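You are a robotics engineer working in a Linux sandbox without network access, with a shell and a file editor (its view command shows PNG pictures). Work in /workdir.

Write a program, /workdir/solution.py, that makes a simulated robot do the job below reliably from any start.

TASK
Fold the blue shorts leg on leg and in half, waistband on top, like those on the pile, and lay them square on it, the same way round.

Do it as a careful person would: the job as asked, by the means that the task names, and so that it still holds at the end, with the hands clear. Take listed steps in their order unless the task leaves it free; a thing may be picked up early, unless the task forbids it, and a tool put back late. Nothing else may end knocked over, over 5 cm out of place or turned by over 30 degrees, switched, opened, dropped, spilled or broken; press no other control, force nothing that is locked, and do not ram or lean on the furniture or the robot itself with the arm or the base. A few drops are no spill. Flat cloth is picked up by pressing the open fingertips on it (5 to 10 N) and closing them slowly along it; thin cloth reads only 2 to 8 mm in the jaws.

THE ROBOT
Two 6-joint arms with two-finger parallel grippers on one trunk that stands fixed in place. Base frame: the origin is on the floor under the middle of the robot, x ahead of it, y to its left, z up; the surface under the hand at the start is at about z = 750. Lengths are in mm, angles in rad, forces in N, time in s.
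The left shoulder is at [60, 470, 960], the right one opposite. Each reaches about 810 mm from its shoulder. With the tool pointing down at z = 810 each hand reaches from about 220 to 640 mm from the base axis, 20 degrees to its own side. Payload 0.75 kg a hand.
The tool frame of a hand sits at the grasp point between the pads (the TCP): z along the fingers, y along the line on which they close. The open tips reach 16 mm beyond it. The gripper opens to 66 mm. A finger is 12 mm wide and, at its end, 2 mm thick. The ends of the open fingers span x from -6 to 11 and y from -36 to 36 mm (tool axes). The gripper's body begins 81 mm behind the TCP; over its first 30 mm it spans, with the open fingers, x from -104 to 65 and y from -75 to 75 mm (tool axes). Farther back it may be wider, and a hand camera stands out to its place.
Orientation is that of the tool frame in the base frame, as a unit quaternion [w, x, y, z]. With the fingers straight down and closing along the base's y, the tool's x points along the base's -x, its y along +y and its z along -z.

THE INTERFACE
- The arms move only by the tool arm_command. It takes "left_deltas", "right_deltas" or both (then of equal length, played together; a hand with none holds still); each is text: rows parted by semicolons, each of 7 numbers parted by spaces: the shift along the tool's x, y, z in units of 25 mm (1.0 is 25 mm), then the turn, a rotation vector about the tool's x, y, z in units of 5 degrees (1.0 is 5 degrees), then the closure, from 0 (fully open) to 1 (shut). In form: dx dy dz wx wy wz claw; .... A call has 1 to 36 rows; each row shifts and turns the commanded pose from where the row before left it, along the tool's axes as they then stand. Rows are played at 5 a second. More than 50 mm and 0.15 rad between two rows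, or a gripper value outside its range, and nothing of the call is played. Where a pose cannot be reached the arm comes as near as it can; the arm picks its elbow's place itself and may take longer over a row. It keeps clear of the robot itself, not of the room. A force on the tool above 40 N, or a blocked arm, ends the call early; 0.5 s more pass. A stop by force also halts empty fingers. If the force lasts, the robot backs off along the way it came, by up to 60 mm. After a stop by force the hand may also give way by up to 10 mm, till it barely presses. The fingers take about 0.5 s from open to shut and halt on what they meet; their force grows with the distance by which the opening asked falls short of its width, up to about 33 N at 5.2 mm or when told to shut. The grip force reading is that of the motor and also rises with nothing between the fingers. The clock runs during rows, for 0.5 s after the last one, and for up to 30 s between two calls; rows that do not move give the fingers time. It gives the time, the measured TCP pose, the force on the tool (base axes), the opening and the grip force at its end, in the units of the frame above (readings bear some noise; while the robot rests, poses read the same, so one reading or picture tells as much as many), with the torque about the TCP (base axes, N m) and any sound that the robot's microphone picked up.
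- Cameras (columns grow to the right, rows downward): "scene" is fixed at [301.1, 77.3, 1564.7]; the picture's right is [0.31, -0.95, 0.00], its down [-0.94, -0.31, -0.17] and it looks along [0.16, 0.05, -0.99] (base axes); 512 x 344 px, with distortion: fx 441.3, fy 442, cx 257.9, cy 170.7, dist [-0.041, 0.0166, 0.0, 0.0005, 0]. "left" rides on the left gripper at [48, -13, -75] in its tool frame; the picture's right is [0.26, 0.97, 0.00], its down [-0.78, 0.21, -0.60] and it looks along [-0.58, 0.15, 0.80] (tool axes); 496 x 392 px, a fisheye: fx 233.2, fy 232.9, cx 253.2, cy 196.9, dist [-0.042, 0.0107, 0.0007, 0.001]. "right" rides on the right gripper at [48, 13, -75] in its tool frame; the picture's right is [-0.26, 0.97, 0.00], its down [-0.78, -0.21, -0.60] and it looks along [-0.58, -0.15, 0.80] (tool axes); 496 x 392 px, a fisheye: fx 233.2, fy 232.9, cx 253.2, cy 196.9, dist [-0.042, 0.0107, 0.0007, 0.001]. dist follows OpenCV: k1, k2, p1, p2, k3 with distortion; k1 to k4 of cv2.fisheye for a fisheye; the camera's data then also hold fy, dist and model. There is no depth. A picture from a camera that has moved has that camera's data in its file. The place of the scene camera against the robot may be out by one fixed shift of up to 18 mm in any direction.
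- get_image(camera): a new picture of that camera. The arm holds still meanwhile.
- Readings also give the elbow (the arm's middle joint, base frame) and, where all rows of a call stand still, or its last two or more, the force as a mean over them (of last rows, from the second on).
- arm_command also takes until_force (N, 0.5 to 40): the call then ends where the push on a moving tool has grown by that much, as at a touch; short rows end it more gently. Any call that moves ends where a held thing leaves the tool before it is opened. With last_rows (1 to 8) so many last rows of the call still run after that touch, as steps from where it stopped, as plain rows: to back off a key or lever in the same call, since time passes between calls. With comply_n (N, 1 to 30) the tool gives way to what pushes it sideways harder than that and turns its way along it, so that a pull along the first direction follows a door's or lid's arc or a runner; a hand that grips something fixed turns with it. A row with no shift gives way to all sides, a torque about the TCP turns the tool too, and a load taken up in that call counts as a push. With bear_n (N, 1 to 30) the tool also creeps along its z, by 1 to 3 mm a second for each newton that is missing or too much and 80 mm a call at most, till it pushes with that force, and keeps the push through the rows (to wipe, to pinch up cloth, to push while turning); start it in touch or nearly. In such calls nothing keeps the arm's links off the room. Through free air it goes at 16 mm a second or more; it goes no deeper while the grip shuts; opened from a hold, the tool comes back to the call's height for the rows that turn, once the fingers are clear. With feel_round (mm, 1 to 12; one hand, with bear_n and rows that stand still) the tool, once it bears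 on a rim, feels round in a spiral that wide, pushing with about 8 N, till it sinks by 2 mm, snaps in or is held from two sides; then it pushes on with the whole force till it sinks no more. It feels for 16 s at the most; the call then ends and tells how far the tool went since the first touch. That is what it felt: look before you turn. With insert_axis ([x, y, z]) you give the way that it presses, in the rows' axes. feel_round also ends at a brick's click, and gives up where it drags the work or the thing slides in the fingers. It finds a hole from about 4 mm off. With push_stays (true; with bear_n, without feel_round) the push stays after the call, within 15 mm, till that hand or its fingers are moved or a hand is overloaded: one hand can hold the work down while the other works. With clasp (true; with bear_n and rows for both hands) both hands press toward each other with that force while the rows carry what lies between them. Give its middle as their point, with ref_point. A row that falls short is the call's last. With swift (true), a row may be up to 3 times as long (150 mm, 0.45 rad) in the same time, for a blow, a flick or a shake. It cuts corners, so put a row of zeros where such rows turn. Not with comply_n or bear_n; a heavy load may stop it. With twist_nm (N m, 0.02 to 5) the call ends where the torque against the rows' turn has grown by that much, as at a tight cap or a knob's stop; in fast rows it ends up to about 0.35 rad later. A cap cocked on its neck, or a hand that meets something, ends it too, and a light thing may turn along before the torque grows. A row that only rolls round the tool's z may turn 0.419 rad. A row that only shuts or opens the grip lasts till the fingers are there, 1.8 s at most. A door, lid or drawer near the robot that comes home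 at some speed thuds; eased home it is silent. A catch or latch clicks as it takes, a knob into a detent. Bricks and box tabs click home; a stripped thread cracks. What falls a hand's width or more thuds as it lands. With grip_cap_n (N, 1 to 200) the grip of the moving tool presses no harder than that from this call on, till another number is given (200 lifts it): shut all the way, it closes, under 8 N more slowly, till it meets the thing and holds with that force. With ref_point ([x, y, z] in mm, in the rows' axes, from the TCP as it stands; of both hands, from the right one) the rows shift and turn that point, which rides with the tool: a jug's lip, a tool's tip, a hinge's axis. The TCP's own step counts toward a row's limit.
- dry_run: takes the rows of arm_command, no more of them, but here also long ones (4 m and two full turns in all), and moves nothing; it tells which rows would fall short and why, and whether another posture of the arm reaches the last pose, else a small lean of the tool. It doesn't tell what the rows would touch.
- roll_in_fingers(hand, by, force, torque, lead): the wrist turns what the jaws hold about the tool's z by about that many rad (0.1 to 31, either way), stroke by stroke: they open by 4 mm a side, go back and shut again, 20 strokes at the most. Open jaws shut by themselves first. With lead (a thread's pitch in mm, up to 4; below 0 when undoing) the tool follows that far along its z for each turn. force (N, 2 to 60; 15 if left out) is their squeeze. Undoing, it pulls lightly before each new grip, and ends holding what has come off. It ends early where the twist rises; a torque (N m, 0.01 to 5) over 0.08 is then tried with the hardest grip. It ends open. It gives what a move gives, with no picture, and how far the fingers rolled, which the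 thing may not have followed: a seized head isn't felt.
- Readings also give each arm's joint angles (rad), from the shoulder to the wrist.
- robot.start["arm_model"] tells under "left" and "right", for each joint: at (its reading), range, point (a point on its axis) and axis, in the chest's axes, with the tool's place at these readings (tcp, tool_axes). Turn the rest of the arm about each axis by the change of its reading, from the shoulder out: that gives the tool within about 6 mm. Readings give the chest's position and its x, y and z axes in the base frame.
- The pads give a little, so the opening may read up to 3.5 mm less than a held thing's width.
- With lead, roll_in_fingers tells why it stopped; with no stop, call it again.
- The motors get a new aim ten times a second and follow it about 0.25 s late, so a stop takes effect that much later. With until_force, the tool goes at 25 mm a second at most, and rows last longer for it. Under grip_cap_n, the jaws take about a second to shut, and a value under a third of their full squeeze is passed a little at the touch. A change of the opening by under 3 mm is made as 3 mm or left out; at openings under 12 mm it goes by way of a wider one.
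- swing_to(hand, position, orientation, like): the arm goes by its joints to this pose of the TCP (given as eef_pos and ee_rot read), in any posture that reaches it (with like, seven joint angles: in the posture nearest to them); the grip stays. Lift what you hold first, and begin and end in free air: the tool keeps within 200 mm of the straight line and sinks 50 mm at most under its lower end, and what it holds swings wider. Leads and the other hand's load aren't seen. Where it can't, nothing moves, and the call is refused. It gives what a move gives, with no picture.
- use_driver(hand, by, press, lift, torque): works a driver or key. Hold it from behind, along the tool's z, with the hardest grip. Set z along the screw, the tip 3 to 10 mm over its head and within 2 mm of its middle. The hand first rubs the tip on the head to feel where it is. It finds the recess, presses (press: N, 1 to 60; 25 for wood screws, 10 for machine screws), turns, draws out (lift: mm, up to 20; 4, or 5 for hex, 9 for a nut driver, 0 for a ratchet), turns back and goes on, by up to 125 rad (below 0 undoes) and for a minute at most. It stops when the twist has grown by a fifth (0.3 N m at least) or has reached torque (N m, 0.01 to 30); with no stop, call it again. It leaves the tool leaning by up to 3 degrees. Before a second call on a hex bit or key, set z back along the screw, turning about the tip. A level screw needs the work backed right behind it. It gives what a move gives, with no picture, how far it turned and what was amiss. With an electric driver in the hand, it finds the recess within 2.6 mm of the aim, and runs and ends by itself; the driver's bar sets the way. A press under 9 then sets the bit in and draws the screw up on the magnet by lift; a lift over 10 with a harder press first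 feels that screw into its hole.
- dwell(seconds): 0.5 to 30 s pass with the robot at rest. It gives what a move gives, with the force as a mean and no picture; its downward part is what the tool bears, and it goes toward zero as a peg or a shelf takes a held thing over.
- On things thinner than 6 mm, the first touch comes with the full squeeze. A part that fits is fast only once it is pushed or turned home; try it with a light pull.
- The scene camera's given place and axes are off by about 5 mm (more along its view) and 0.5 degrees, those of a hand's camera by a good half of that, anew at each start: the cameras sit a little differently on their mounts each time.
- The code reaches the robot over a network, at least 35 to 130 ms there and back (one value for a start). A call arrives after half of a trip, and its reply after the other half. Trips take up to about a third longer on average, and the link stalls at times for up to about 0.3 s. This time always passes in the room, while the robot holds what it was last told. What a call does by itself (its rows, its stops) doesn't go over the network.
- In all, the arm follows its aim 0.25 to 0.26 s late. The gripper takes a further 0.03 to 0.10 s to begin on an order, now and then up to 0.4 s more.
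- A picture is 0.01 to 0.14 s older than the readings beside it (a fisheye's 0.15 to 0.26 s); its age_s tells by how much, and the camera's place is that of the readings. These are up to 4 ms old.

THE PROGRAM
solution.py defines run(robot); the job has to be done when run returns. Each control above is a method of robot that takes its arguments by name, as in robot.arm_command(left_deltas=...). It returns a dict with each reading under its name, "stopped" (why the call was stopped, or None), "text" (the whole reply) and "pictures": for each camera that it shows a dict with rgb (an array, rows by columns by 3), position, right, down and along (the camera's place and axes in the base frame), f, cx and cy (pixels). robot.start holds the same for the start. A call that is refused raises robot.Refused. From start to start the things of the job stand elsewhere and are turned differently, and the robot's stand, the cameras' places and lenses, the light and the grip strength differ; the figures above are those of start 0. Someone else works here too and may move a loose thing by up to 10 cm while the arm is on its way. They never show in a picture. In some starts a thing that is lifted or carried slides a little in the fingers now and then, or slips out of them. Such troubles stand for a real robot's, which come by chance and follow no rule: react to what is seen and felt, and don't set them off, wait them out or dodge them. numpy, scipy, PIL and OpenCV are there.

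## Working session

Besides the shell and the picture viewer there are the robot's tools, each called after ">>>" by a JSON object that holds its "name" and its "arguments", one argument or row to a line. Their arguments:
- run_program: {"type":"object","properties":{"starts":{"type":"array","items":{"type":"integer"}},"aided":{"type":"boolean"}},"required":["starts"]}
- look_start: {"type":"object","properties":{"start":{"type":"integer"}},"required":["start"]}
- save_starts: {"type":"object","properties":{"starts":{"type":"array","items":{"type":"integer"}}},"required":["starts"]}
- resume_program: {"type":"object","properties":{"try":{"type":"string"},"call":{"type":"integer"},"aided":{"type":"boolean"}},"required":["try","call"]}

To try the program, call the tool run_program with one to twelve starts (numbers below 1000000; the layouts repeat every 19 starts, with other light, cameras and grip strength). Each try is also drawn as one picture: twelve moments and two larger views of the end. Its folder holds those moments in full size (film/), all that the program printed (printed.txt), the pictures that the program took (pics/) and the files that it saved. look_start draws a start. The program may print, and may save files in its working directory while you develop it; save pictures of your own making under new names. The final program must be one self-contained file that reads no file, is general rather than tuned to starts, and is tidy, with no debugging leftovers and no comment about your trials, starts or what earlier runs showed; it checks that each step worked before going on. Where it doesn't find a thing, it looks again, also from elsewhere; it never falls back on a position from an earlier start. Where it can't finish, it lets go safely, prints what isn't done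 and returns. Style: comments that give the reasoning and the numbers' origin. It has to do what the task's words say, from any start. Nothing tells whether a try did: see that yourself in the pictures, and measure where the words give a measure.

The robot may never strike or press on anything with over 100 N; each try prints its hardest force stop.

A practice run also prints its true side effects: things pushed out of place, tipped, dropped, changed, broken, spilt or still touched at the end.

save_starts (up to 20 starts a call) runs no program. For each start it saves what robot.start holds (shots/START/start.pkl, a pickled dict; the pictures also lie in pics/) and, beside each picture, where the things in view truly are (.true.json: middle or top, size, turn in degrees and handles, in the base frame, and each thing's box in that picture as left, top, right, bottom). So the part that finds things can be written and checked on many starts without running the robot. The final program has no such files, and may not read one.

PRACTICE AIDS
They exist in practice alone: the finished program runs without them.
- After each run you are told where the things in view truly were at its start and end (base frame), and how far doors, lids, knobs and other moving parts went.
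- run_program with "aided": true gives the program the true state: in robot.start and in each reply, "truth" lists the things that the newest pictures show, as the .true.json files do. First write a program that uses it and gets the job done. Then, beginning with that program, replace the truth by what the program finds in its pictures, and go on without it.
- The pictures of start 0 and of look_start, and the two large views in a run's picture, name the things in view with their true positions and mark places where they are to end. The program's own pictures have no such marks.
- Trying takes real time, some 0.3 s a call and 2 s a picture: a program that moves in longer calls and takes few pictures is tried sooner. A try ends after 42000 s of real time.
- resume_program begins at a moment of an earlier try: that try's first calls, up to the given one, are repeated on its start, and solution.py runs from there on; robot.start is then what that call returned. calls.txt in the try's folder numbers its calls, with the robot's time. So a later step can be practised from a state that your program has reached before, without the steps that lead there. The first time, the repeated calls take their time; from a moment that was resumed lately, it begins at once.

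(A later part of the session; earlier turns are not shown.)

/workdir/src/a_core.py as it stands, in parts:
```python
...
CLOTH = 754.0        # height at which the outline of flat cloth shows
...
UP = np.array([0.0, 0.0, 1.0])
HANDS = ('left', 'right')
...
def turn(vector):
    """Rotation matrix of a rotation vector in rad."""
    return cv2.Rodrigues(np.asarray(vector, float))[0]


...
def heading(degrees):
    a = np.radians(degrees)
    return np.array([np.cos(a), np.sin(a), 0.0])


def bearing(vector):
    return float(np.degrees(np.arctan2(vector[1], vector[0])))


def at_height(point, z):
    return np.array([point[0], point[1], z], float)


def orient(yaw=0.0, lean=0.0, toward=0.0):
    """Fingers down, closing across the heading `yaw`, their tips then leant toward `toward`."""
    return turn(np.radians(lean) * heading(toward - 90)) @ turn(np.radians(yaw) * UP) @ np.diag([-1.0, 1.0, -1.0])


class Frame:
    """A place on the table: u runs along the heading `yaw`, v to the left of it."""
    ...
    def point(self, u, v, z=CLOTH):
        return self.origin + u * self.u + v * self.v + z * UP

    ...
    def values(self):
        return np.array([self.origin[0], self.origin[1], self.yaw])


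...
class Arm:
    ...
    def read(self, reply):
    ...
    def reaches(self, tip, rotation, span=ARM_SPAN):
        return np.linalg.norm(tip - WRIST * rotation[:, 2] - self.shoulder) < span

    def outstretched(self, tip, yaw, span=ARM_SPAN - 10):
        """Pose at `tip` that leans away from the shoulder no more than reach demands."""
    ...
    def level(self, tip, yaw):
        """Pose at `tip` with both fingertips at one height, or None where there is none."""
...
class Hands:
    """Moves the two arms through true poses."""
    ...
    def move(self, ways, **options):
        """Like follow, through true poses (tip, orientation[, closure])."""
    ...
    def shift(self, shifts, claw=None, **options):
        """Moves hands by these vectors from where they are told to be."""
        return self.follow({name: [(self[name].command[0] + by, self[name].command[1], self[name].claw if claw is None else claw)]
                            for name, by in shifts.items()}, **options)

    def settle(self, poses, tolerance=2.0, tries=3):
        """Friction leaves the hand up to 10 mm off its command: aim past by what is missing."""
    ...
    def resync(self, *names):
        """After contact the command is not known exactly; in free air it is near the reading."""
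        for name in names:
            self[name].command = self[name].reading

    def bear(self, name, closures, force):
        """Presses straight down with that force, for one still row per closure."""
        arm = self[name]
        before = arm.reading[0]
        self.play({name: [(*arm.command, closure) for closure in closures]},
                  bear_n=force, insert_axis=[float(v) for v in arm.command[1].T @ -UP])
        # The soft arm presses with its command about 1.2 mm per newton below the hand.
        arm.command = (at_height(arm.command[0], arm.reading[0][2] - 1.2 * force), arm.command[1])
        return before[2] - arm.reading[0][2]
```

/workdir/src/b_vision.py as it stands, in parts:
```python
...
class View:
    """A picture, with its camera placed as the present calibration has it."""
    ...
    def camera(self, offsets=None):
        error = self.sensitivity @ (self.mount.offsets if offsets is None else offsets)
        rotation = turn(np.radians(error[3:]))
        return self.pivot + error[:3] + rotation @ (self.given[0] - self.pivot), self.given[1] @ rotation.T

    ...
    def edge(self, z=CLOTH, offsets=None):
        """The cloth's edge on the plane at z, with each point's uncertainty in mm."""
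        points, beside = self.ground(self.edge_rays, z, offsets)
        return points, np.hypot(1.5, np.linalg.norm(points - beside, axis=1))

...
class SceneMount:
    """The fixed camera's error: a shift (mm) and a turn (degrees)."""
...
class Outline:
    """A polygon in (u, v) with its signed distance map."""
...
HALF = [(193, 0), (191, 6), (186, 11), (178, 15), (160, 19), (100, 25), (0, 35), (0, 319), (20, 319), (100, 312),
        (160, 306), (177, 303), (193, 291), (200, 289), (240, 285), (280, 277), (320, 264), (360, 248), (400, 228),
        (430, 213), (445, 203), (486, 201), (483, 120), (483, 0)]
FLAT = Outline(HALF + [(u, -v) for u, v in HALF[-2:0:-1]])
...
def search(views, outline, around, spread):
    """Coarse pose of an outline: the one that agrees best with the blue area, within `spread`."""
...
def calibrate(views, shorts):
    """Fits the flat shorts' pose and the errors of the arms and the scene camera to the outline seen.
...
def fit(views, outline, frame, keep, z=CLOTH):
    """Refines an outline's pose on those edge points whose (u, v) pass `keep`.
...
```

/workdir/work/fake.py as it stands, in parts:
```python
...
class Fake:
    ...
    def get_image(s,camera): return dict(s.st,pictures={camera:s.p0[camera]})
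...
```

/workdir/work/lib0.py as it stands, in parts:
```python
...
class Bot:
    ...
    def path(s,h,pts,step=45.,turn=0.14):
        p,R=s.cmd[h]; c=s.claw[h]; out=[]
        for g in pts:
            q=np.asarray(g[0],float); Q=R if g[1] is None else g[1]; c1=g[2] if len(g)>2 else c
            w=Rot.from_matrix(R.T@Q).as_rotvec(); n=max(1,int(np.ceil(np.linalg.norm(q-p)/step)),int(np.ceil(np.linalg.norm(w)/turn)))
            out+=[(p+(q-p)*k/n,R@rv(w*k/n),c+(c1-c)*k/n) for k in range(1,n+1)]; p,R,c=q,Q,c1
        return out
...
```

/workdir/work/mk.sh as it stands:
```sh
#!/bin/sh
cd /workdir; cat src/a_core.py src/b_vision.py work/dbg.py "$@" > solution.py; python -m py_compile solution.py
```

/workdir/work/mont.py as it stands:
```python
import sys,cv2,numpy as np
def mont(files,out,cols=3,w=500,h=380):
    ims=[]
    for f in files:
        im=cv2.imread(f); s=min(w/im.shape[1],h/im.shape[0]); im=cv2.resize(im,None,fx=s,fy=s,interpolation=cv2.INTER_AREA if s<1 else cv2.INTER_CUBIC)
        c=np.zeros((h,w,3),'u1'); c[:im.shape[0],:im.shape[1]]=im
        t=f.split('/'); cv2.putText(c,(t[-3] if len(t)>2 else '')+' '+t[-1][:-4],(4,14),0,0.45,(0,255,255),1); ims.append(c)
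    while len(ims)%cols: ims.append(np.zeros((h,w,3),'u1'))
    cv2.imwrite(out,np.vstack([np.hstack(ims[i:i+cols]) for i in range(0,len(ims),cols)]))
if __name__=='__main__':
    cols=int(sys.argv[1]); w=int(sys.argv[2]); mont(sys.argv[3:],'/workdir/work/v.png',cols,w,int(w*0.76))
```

View /workdir/work/v.png

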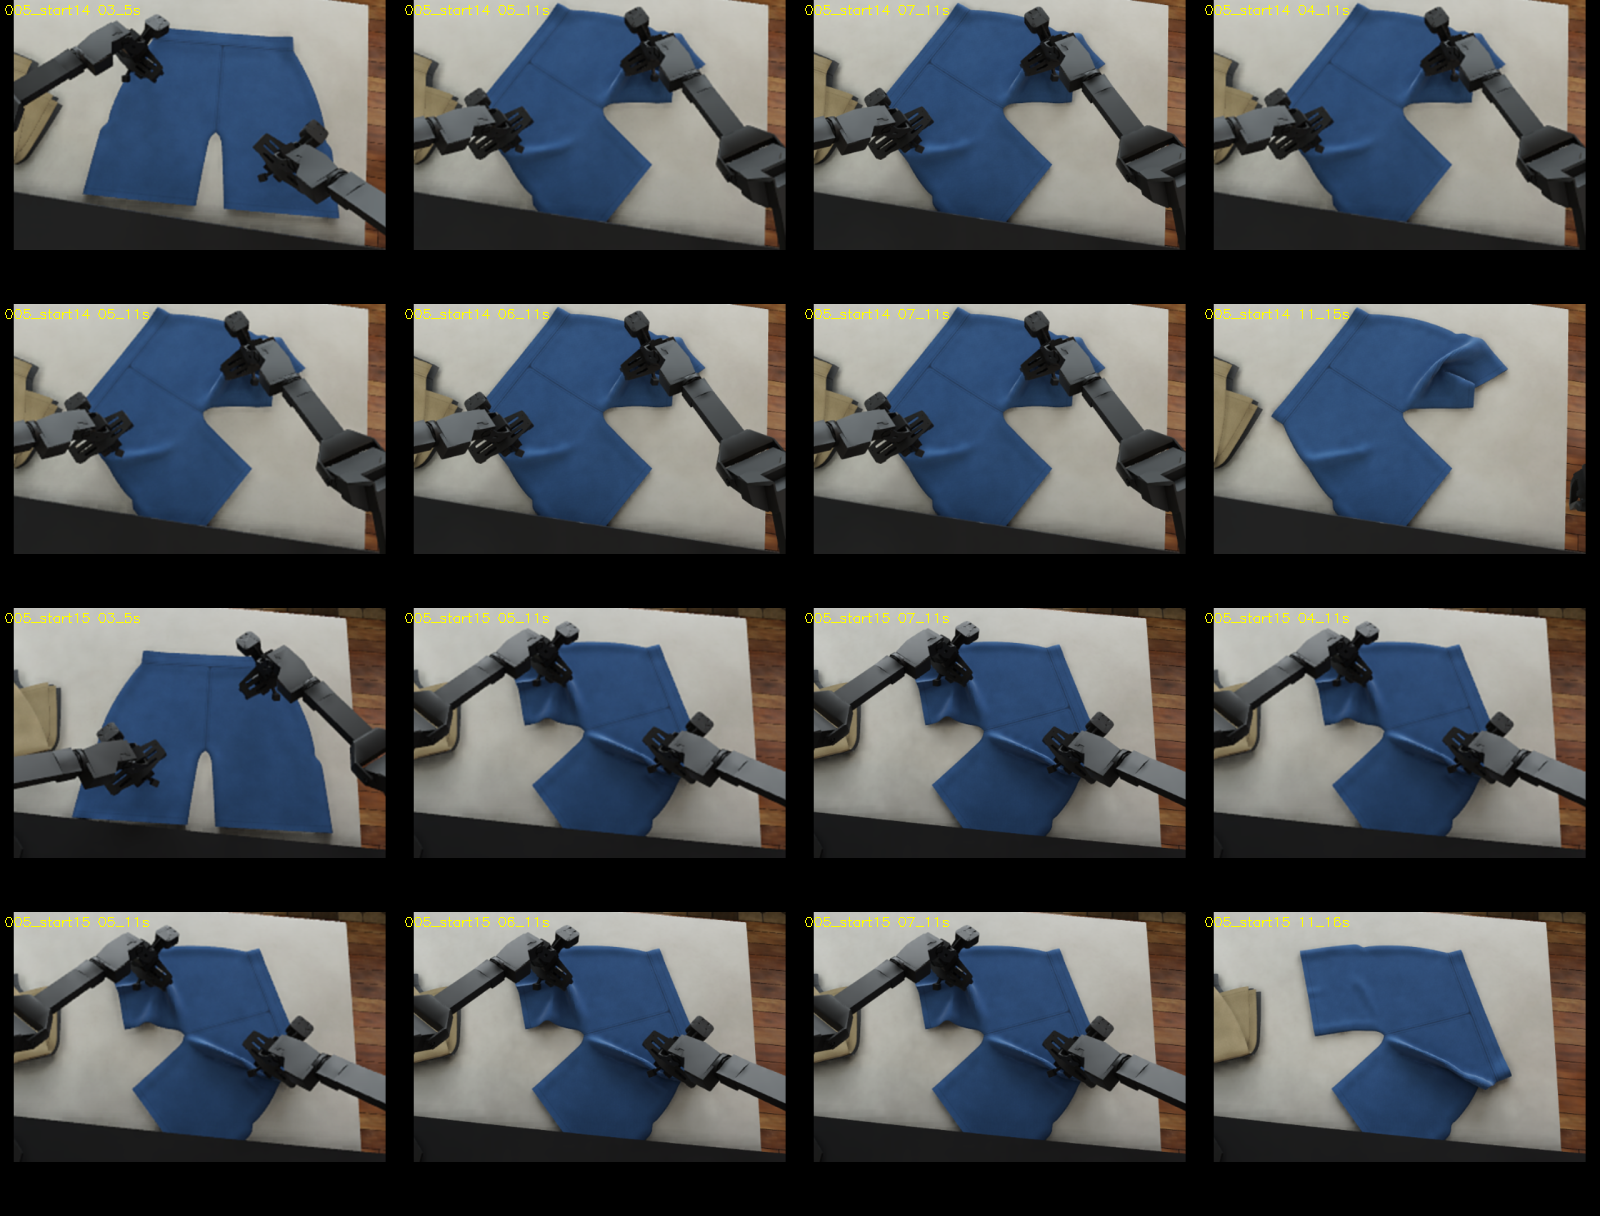

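```bash
cd /workdir; for s in 2 3 7 8 14 15; do echo == $s; grep -E "^(shut|dragged|lift|top|mid|down) " runs/007_start$s/printed.txt | head -12 | sed -E 's/real=[0-9]+ //; s/off=\[[^]]*\] //; s/z=\[[^]]*\] //; s/T=\[[^]]*\] //' | grep -v "^mid\|^down"; done; python - <<E
import glob,sys
sys.path.insert(0,'work')
from mont import mont
fs=[]
for s in (2,3,7,8,14,15):
    l=sorted(glob.glob(f'runs/007_start{s}/pics/*_right.png')); fs+=[l[4],l[5]]
mont(fs,'work/v.png',4,400,316)
E
```

```text
== 2
shut t=29.7 right tip=[272.3  70.8 757.5] F=[-3.  -6.1  8.2] gap=2.1 sq=29.5
dragged t=37.1 left tip=[533.8 341.7 752.9] F=[ 9.4 -4.1  6.3] gap=0.0 sq=25.4
dragged t=37.1 right tip=[275.8  77.5 758.6] F=[3.5 9.6 1.2] gap=2.1 sq=28.6
shut t=54.1 left tip=[614.5 191.9 756. ] F=[ 0.9 -1.   8.9] gap=8.0 sq=13.0
lift t=55.2 left tip=[618.9 196.1 795. ] F=[15.4 -7.9 -3.5] gap=7.8 sq=12.2
lift t=55.2 right tip=[244.7  70.8 797.3] F=[ 6.3 17.4 -3.3] gap=2.1 sq=29.3
top t=57.8 left tip=[ 676.6   44.  1041.8] F=[-13.1   8.6  -2.9] gap=7.8 sq=12.9
top t=57.8 right tip=[ 346.  -172.4 1047.8] F=[ 1.3 -0.3 -4.9] gap=2.1 sq=28.9
== 3
shut t=35.5 right tip=[319.8  98.8 755.8] F=[1.  2.4 9.5] gap=3.1 sq=29.7
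dragged t=43.3 left tip=[549.4 404.1 757.2] F=[ 9.2 -3.6  5.3] gap=0.0 sq=23.0
dragged t=43.3 right tip=[322.7 107.5 756. ] F=[ 3.4 14.8  0.8] gap=3.1 sq=30.2
shut t=60.9 left tip=[628.6 262.2 759.1] F=[-0.3 -1.5  8.6] gap=7.0 sq=3.9
lift t=62.9 left tip=[630.9 261.  799.6] F=[17.8 -9.1 -3.2] gap=4.4 sq=30.6
lift t=62.9 right tip=[283.3  80.3 793. ] F=[-0.1  1.8 -5.9] gap=3.1 sq=29.8
top t=65.6 left tip=[ 675.8   46.7 1038. ] F=[-14.7  10.3  -3.2] gap=4.4 sq=30.2
top t=65.6 right tip=[ 350.7 -166.7 1052.3] F=[ 5.9  5.3 -0.3] gap=3.1 sq=29.8
== 7
shut t=31.8 right tip=[259.7  45.7 754.6] F=[-0.2 -0.4  9.7] gap=7.4 sq=3.6
dragged t=39.5 left tip=[557.6 278.3 753.4] F=[ 2.2 -1.4  2.2] gap=0.0 sq=23.1
dragged t=39.5 right tip=[262.2  50.2 759.6] F=[ 0.4  0.6 -1.1] gap=0.0 sq=13.8
shut t=57.4 left tip=[627.8 120.5 758.8] F=[-5.2  4.6  9.7] gap=8.7 sq=10.3
lift t=58.9 left tip=[628.9 121.7 791.4] F=[12.2 -8.8 -5.3] gap=8.4 sq=9.5
lift t=58.9 right tip=[243.7  42.6 807.1] F=[ 3.   6.3 -4.3] gap=0.0 sq=13.4
top t=61.6 left tip=[ 678.2   45.9 1025.4] F=[-6.2  4.  -4.5] gap=8.4 sq=9.4
top t=61.6 right tip=[ 343.8 -169.1 1049.8] F=[-0.2  0.1 -4.7] gap=0.0 sq=13.5
== 8
shut t=27.1 right tip=[239.6  20.6 751.3] F=[1.2 3.6 8.6] gap=7.6 sq=0.6
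dragged t=34.9 left tip=[500.4 296.5 755.1] F=[ 8.  -5.6  4.5] gap=0.0 sq=22.5
dragged t=34.9 right tip=[241.5  26.4 758.4] F=[-1.7 -4.1  1.1] gap=0.0 sq=8.2
shut t=46.4 left tip=[580.5 153.6 758.2] F=[-10.9   6.4   9.3] gap=5.1 sq=19.5
lift t=47.7 left tip=[586.9 153.6 800.6] F=[ 17.  -11.5  -3.2] gap=4.8 sq=19.0
lift t=47.7 right tip=[215.5  23.1 807.7] F=[ 4.7 13.6 -3.5] gap=0.0 sq=7.4
top t=50.5 left tip=[ 679.9   50.8 1037.4] F=[-15.4  11.   -3.7] gap=4.7 sq=19.4
top t=50.5 right tip=[ 343.  -171.6 1046. ] F=[-1.5 -0.3 -5.1] gap=0.0 sq=7.9
== 14
shut t=31.7 right tip=[ 274.9 -110.5  760.5] F=[-1.4 -2.3  8.6] gap=5.2 sq=3.4
dragged t=40.4 left tip=[404.  230.8 756.5] F=[ 8.4 -4.7  7.7] gap=0.0 sq=17.0
dragged t=40.4 right tip=[ 276.5 -109.   762.1] F=[ 2.1  4.6 -3.8] gap=0.0 sq=19.0
shut t=53.4 left tip=[528.3 131.9 757.9] F=[-10.    7.2   8.8] gap=5.2 sq=17.1
lift t=55.1 left tip=[524.9 133.  795.8] F=[-10.5   7.2  -0.7] gap=5.2 sq=17.2
lift t=55.1 right tip=[ 248.9 -131.5  810.3] F=[ 2.4  2.7 -0.4] gap=0.0 sq=19.4
top t=57.8 left tip=[ 673.9   37.2 1025.7] F=[-14.8  10.7  -2.6] gap=5.2 sq=17.1
top t=57.8 right tip=[ 344.4 -167.9 1048.2] F=[-7.6 -7.1 -4.5] gap=0.0 sq=19.2
== 15
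shut t=36.9 right tip=[235.1  -7.1 759.1] F=[-2.  -4.5  9.3] gap=3.9 sq=4.0
dragged t=45.2 left tip=[479.2 284.3 753.2] F=[ 7.4 -4.5  7. ] gap=0.0 sq=21.1
dragged t=45.2 right tip=[237.4  -6.6 762. ] F=[-1.8 -5.7 -0.8] gap=0.0 sq=23.0
shut t=66.5 left tip=[549.  154.7 754.7] F=[-8.3  5.3  8.8] gap=7.0 sq=9.6
lift t=67.9 left tip=[545.2 154.7 793.4] F=[ 0.2  0.1 -4.6] gap=6.7 sq=8.0
lift t=67.9 right tip=[203.1 -22.  804. ] F=[ 2.9  9.2 -3.2] gap=0.0 sq=22.6
top t=69.8 left tip=[592.9 122.8 885.1] F=[ 3.1 -0.7  0.6] gap=0.0 sq=22.7
top t=69.8 right tip=[242.5 -70.1 887.4] F=[-1.2 -2.4  0.9] gap=0.0 sq=23.0
```

View /workdir/work/v.png

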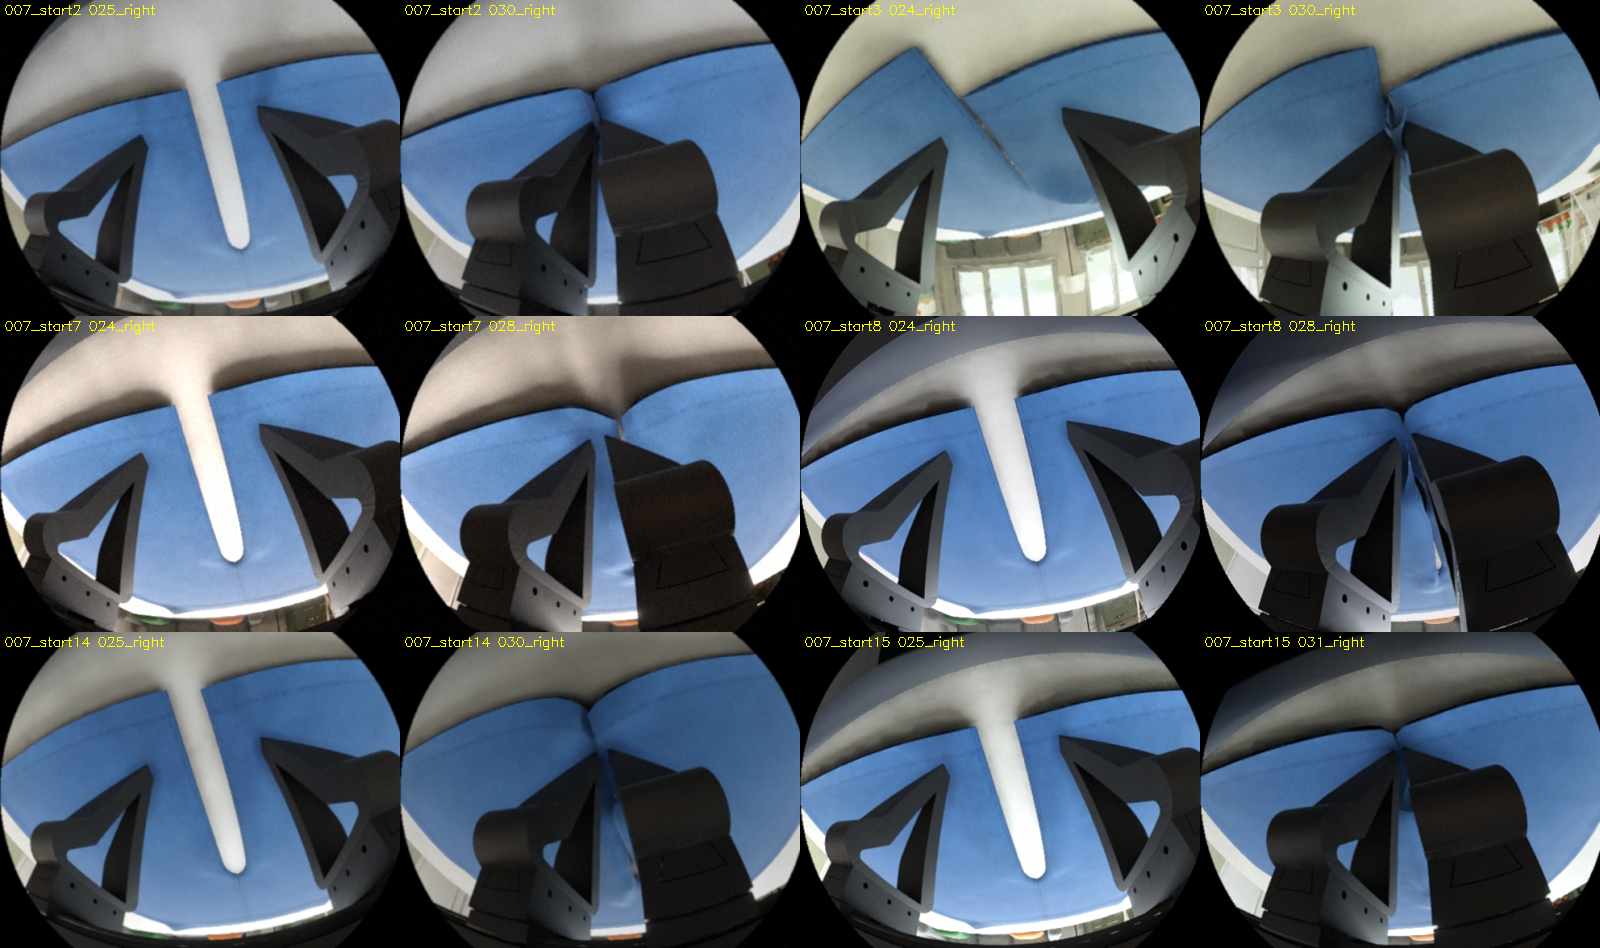

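```bash
cd /workdir; cat > work/dbg.py <<'E'


import time, pickle
np.set_printoptions(precision=1, suppress=True, linewidth=200)
T0 = time.time(); LOG = open('log.txt', 'w'); NPIC = [0]
def log(*a): print(*a, file=LOG, flush=True)
def show(job, tag, names=HANDS):
    for n in names:
        a = job.hands[n]; p, R = a.pose()
        log(f"{tag} t={job.hands.time:.1f} {n[0]} tip={p.round()} off={(a.reading[0]-a.command[0]).round()} F={a.force.round()} gap={a.gap} sq={a.squeeze}")
def snap(job, tag, cams=('scene',)):
    for c in cams:
        r = job.robot.get_image(camera=c); p = r['pictures'][c]; NPIC[0] += 1
        cv2.imwrite(f'k{NPIC[0]:02d}_{tag}_{c}.png', np.asarray(p['rgb'])[..., ::-1])
        pos, axes = View(p, job.scene if c == 'scene' else job.hands[c]).camera()
        pickle.dump(dict({k: v for k, v in p.items() if k != 'rgb'}, position=pos, right=axes[0], down=axes[1], along=axes[2]), open(f'k{NPIC[0]:02d}_{tag}_{c}.pkl', 'wb'))
        for t in r.get('truth') or []:
            if 'own_corners' in t and c == cams[0]: log('  #', tag, 'own', np.array(t['own_corners']).astype(int).tolist(), 'neck', t['neck'], 'top', t['top_z'])
            elif 'folded' in t['name']:
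                now = (t['centre'], t.get('yaw'))
                if job.__dict__.setdefault('seen', {}).get(t['name']) != now: log('  #', tag, t['name'][7:12], *now)
                job.seen[t['name']] = now
def which(robot):
    return tuple(int(v) for v in [t for t in robot.start['truth'] if 'own_corners' in t][0]['centre'][:2])
_play = Hands.play
def play(self, paths, **o):
    s = _play(self, paths, **o)
    if s: log('!! STOPPED', round(self.time, 1), list(paths), s)
    return s
Hands.play = play
E
python - <<'E'
import re
s=open('/workdir/src/a_core.py').read()
s=s.replace("def bear(self, name, closures, force):","def bear(self, name, closures, force, **options):").replace("insert_axis=[float(v) for v in arm.command[1].T @ -UP])","insert_axis=[float(v) for v in arm.command[1].T @ -UP], **options)")
open('/workdir/src/a_core.py','w').write(s)
E
cat > work/e6.py <<'E'


FOLDED_ONCE = Outline([(u, -v) for u, v in HALF])

class Job:
    def __init__(self, robot):
        self.robot, self.hands, self.scene = robot, Hands(robot), SceneMount()

    def look(self, camera):
        return View(self.robot.get_image(camera=camera)['pictures'][camera], self.scene if camera == 'scene' else self.hands[camera])

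    def survey(self):
        hands = self.hands
        views = [View(p, self.scene if c == 'scene' else hands[c]) for c, p in self.robot.start['pictures'].items()]
        shorts, _ = calibrate(views, search(views, FLAT, Frame(250, 0, 0), (150, 250, 40)))
        for u, v, z in ((170, 150, 1000), (30, 150, 870)):
            hands.move({n: [(*hands[n].outstretched(shorts.point(u, s * v, z), shorts.yaw), 0)] for n, s in zip(HANDS, (1, -1))}, hold=1)
            views += [self.look(n) for n in HANDS]
        shorts, misfit = calibrate(views, shorts)
        log('shorts', shorts.values(), np.round(misfit, 2).tolist())
        return shorts

    def hover(self, poses, height, claw, exact=True):
        hands = self.hands
        hands.move({n: [(p + (height + 30) * UP, R, claw), (p + height * UP, R)] for n, (p, R) in poses.items()})
        if exact:
            hands.settle({n: (p + height * UP, R) for n, (p, R) in poses.items()})

    def touch(self, name, force, floor=CLOTH):
        arm = self.hands[name]
        for _ in range(3):
            if self.hands.bear(name, [arm.claw] * 6, force) < 6 or arm.pose()[0][2] < floor + 1: break
        show(self, 'touch', [name])

    def shut(self, name, force=6):
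        o = dict(grip_cap_n=self.cap) if self.cap else {}
        self.hands.bear(name, list(np.linspace(0, 1, 9)[1:]) + [1] * 4, force, **o); show(self, 'shut', [name])

    def rise(self, names, height=60, claw=None):
        self.hands.shift({n: height * UP for n in names}, claw); self.hands.resync(*names)

    def pinch_pose(self, name, tip, yaw):
        for d in range(0, 60, 5):
            for y in (yaw + d, yaw - d):
                pose = self.hands[name].level(tip, y)
                if pose and pose[1][2, 2] < -0.85: return pose
        return self.hands[name].level(tip, bearing(tip - self.hands[name].shoulder))

    def slide_legs(self, shorts, u, v, by):
        hands = self.hands
        def pose(n, s, w, z=CLOTH):
            tip = shorts.point(u, s * w, z); R = orient(shorts.yaw, 20, shorts.yaw - 90 * s)
            return (tip, R) if hands[n].reaches(tip, R) else hands[n].outstretched(tip, shorts.yaw)
        self.hover({n: (pose(n, s, v)[0], pose(n, s, v - by)[1]) for n, s in zip(HANDS, (1, -1))}, 12, 1, False)
        for n in HANDS: self.touch(n, 4)
        hands.shift({n: -s * by * shorts.v for n, s in zip(HANDS, (1, -1))}, step=15); show(self, 'slid')
        self.rise(HANDS, 70, None)

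    def carry_leg(self, shorts, by):
        hands = self.hands; R = hands['right']
        hands.move({'left': [(*hands['left'].outstretched(shorts.point(200, 280, 900), 0), 1)]})
        pose = self.pinch_pose('right', shorts.point(45, -85), shorts.yaw)
        self.hover({'right': pose}, 12, 0); self.touch('right', 6); self.shut('right')
        p = R.pose()[0]
        hands.move({'right': [R.outstretched(p + 25 * UP, shorts.yaw), R.outstretched(p + 25 * UP + by * shorts.v, shorts.yaw), R.outstretched(p + 12 * UP + by * shorts.v, shorts.yaw)]}, step=25)
        hands.shift({'right': 0 * UP}, 0.5); self.rise(['right'], 60)

    def first_fold(self, shorts, how, uH):
        hands = self.hands; L, R = hands['left'], hands['right']
        if how[0] == 'slide': self.slide_legs(shorts, *how[1:]); vH = 0
        else: self.carry_leg(shorts, how[1]); vH = how[1] / 2
        hands.move({'left': [(*L.outstretched(shorts.point(200, 280, 900), 0), 1)], 'right': [(*R.outstretched(shorts.point(25, vH, 830), shorts.yaw), 0)]}, hold=1)
        snap(self, 'gap', ['scene', 'right']); H = shorts.point(uH, vH)
        W0 = shorts.point(435, 0); yaw = bearing(W0 - H)
        pose = self.pinch_pose('right', H, shorts.yaw); self.hover({'right': pose}, 12, 0); snap(self, 'overH', ['right'])
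        self.touch('right', 6); self.shut('right'); snap(self, 'H', ['right', 'scene'])
        H = R.pose()[0]
        for psi in range(20, 60, 2):
            W = H + (435 - uH) * heading(psi)
            if L.reaches(W, orient(psi, 20, psi), 570): break
        log('psi', psi)
        P = shorts.point(400, 165)
        self.hover({'left': L.outstretched(P, 0)}, 12, 1, False); self.touch('left', 4)
        below = L.command[0][2] - L.reading[0][2] + L.pose()[0][2] - P[2]
        angs = np.linspace(0, psi - yaw, 7)[1:]
        hands.move({'left': [L.outstretched(H + turn(np.radians(a) * UP) @ at_height(P - H, 0) + (P[2] - H[2] + below) * UP, a) for a in angs],
                    'right': [(H + 8 * UP, turn(np.radians(a) * UP) @ pose[1]) for a in angs]}, step=35); show(self, 'dragged')
        self.rise(['left'], 70)
        seat = Frame(*(H - uH * heading(psi))[:2], psi)
        hands.move({'left': [(*L.outstretched(seat.point(360, 20, 900), psi), 0)]}, hold=1)
        view = self.look('left'); snap(self, 'dragged')
        seat, uv = fit([view], FLAT, seat, lambda u, v: u > 330); log('seat', seat.values(), len(uv), 'neck', seat.point(483, 0))
        W = seat.point(435, 0); pose = self.pinch_pose('left', W, seat.yaw); log('W', W, np.linalg.norm(W - H))
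        self.hover({'left': pose}, 12, 0)
        self.touch('left', 6); self.shut('left'); snap(self, 'W', ['left', 'scene'])
        span = 435 - uH - 4
        def both(W, psi, drop=0):
            return {'left': L.outstretched(W, psi), 'right': R.outstretched(W - span * heading(psi) + drop * UP, psi)}
        def go(seq, **kw):
            seq = [both(*s) for s in seq]; hands.move({n: [s[n] for s in seq] for n in HANDS}, **kw)
        W = L.pose()[0]; H = R.pose()[0]; psi0 = bearing(W - H)
        Ws, psis = np.array([680, 40, 1030.]), 34
        go([(W + 60 * UP, psi0)]); show(self, 'lift'); hands.resync(*HANDS); snap(self, 'lift', ['scene', 'right'])
        go([(W + 60 * UP + (Ws - W - 60 * UP) * s, psi0 + (psis - psi0) * s, 20 * s) for s in np.linspace(0, 1, 6)[1:]], hold=3); show(self, 'top'); snap(self, 'top', ['scene', 'left', 'right'])
        seq = []; W = Ws.copy(); n = 8
        for k in range(1, n + 1):
            s = k / n; psi = psis - 17 * s; W = W + 215 / n * heading(psi + 90 + 1)
            seq.append((at_height(W, 770 + 260 * (1 - s) + 15 * np.sin(np.pi * s)), psi, 20 * (1 - s)))
        go(seq[:4]); snap(self, 'mid'); go(seq[4:]); show(self, 'down'); snap(self, 'down')
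        hands.shift({n: 0 * UP for n in HANDS}, 0.5); self.rise(HANDS, 90)
        return Frame(*(seq[-1][0] - 435 * heading(12) + 30 * heading(102))[:2], 12)

    def park(self):
        self.hands.move({'left': [([300, 400, 1030], orient(0, -15, 0), 0)], 'right': [([300, -250, 1030], orient(0, -15, 0), 0)]}, hold=1)

    def second_fold(self, piece, pile):
        hands = self.hands; L, R = hands['left'], hands['right']
        hands.move({n: [(*hands[n].outstretched(piece.point(150, v, 950), piece.yaw), 0)] for n, v in zip(HANDS, (60, -300))}, hold=1)
        views = [self.look(n) for n in HANDS]; snap(self, 'piece', ['left', 'right'])
        piece = search(views, FOLDED_ONCE, piece, (60, 60, 15)); piece, uv = fit(views, FOLDED_ONCE, piece, lambda u, v: u > -100, 757)
        log('piece', piece.values(), len(uv), sum(v.edge_rays.shape[1] for v in views))
        a = piece.yaw; out = {'left': 1, 'right': -1}; edge = {'left': piece.point(212, 0), 'right': piece.point(212, -286)}
        def pose(n, tip, psi):
            for lean in range(20, 66, 2):
                Q = orient(psi - 90 * out[n], lean, psi - 90 * out[n])
                if hands[n].reaches(tip, Q): return tip, Q
            return hands[n].outstretched(tip, psi - 90 * out[n])
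        self.hover({n: pose(n, edge[n] - out[n] * 25 * piece.v, a) for n in HANDS}, 14, 0); show(self, 'overP'); snap(self, 'overP', ['scene', 'left', 'right'])
        for n in HANDS:
            self.touch(n, 6, 758); self.shut(n)
        snap(self, 'gripped', ['scene', 'left', 'right'])
        tips = {n: hands[n].pose()[0] for n in HANDS}; mid = (tips['left'] + tips['right']) / 2; half = np.linalg.norm(tips['left'] - mid)
        def go(seq, **kw): hands.move({n: [pose(n, m + out[n] * half * heading(psi + 90), psi) for m, psi in seq] for n in HANDS}, **kw)
        go([(mid + 60 * UP, a)]); hands.resync(*HANDS); show(self, 'lift2'); snap(self, 'lift2', ['scene', 'left', 'right'])
        top = np.array([620, 70, 1055.]); end = np.array([330, 100, 775.])
        go([(at_height(mid, 950), a), (top, 0)], hold=3); show(self, 'top2'); snap(self, 'top2', ['scene', 'left', 'right'])
        seq = [(top + (end - top) * s + 20 * np.sin(np.pi * s) * UP, 0) for s in np.linspace(0, 1, 9)[1:]]
        go(seq[:4]); snap(self, 'mid2'); go(seq[4:]); show(self, 'down2'); snap(self, 'down2', ['scene'])
        hands.shift({'right': 0 * UP}, 0.5); self.rise(['right'], 90); hands.move({'right': [([300, -250, 1030], orient(0, -15, 0), 0)]}); snap(self, 'laid', ['scene', 'right'])
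        p = L.pose()[0]; goal = pile.point(-139, 133, 800)
        way = [at_height(p, 800) + (goal - at_height(p, 800)) * s for s in np.linspace(0, 1, 7)]
        for k in (0, 3, 5):
            hands.move({'left': [(w, orient(-100)) for w in way[k:k + 3]]}, step=30); snap(self, 'drag', ['scene'])
        hands.shift({'left': 0 * UP}, 0.5); self.rise(['left'], 90)
        hands.move({'left': [(pile.point(-90, 0, 1030), orient(0), 0)]}, hold=1); snap(self, 'end', ['left', 'scene'])

def push_test(job, P):
    job.survey(); job.park(); hands = job.hands; L = hands['left']
    for y in (0, 120):
        hands.move({'left': [(P.point(-90, y, 1000), orient(0, 0, 0), 0)]}, hold=1); snap(job, 'pile', ['left', 'scene'])
    R = orient(0)
    job.hover({'left': (P.point(-20, -40, 782), R)}, 12, 0); job.touch('left', 8, 782)
    hands.shift({'left': -60 * P.v}, step=10); show(job, 'topslide', ['left']); job.rise(['left'], 130); snap(job, 'topslide', ['left', 'scene'])
    tip = P.point(0, 190, 757); R = orient(80)
    hands.move({'left': [(tip + 100 * UP, R, 0), (tip + 20 * UP, R)]}); hands.settle({'left': (tip + 3 * UP, R)}); snap(job, 'beside', ['left']); show(job, 'beside', ['left'])
    for k in range(4):
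        if hands.shift({'left': -40 * P.v}, step=10, until_force=25): break
        show(job, 'push', ['left']); snap(job, 'push', ['left', 'scene'])
    show(job, 'pushed', ['left'])
    hands.shift({'left': 20 * P.v}); job.rise(['left'], 100); job.park(); snap(job, 'end', ['left', 'scene'])

PILES = {(494, -110): (375, 459, -2), (436, 56): (402, 630, 1), (462, 64): (424, 645, 2), (498, 135): (504, 669, 18), (452, 56): (403, 601, 23), (431, 17): (365, 584, 8),
         (449, -97): (396, 483, -11), (432, 2): (426, 557, 21), (469, -14): (421, 560, 4), (448, -65): (400, 443, -19), (448, 85): (427, 616, 0), (471, -11): (421, 560, 0)}
PLAN = {(462, 64): (('slide', 60, 150, 50), 50, 28), (498, 135): (('slide', 60, 150, 60), 50, 28), (452, 56): (('slide', 60, 150, 60), 50, 0), (431, 17): (('slide', 90, 140, 55), 60, 28),
        (449, -97): (('slide', 40, 150, 70), 55, 28), (432, 2): (('carry', 110), 55, 28), (469, -14): (('carry', 90), 55, 0), (448, -65): (('slide', 110, 160, 65), 60, 0),
        (448, 85): (('slide', 40, 130, 55), 50, 28), (471, -11): (('slide', 30, 200, 60), 50, 28)}
def run(robot):
    job = Job(robot); c = which(robot); pile = Frame(*PILES[c])
    if c not in PLAN:
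        job.cap = 0; return push_test(job, pile)
    how, uH, job.cap = PLAN[c]; log(PLAN[c])
    shorts = job.survey()
    piece = job.first_fold(shorts, how, uH); job.park(); snap(job, 'folded', ['scene'])
    job.second_fold(piece, pile)
E
work/mk.sh work/e6.py; mkdir -p /tmp/f; cd /tmp/f; for s in 1 9 2 3 7 8 14 15 16 11 10 12; do echo == $s; timeout 200 python /workdir/work/fake.py $s "
_f=fit
def fit(views,o,f,k,z=754): return f,np.zeros((0,2))
_s=search
def search(v,o,a,s): return _s(v,o,a,s) if o is FLAT else a
" 2>&1 | tail -6; done
```

```text
== 1
== 9
== 2
== 3
== 7
== 8
== 14
== 15
== 16
== 11
== 10
   !! short left 0 jump 0.45 [248. 210. 777.] [ 0.8  0.2  2.4  0.9  0.2 -0. ]
== 12
   !! short right 0 jump 0.47 [ 257. -217.  776.] [ 0.8  0.3  2.4  0.9  0.3 -0. ]
```

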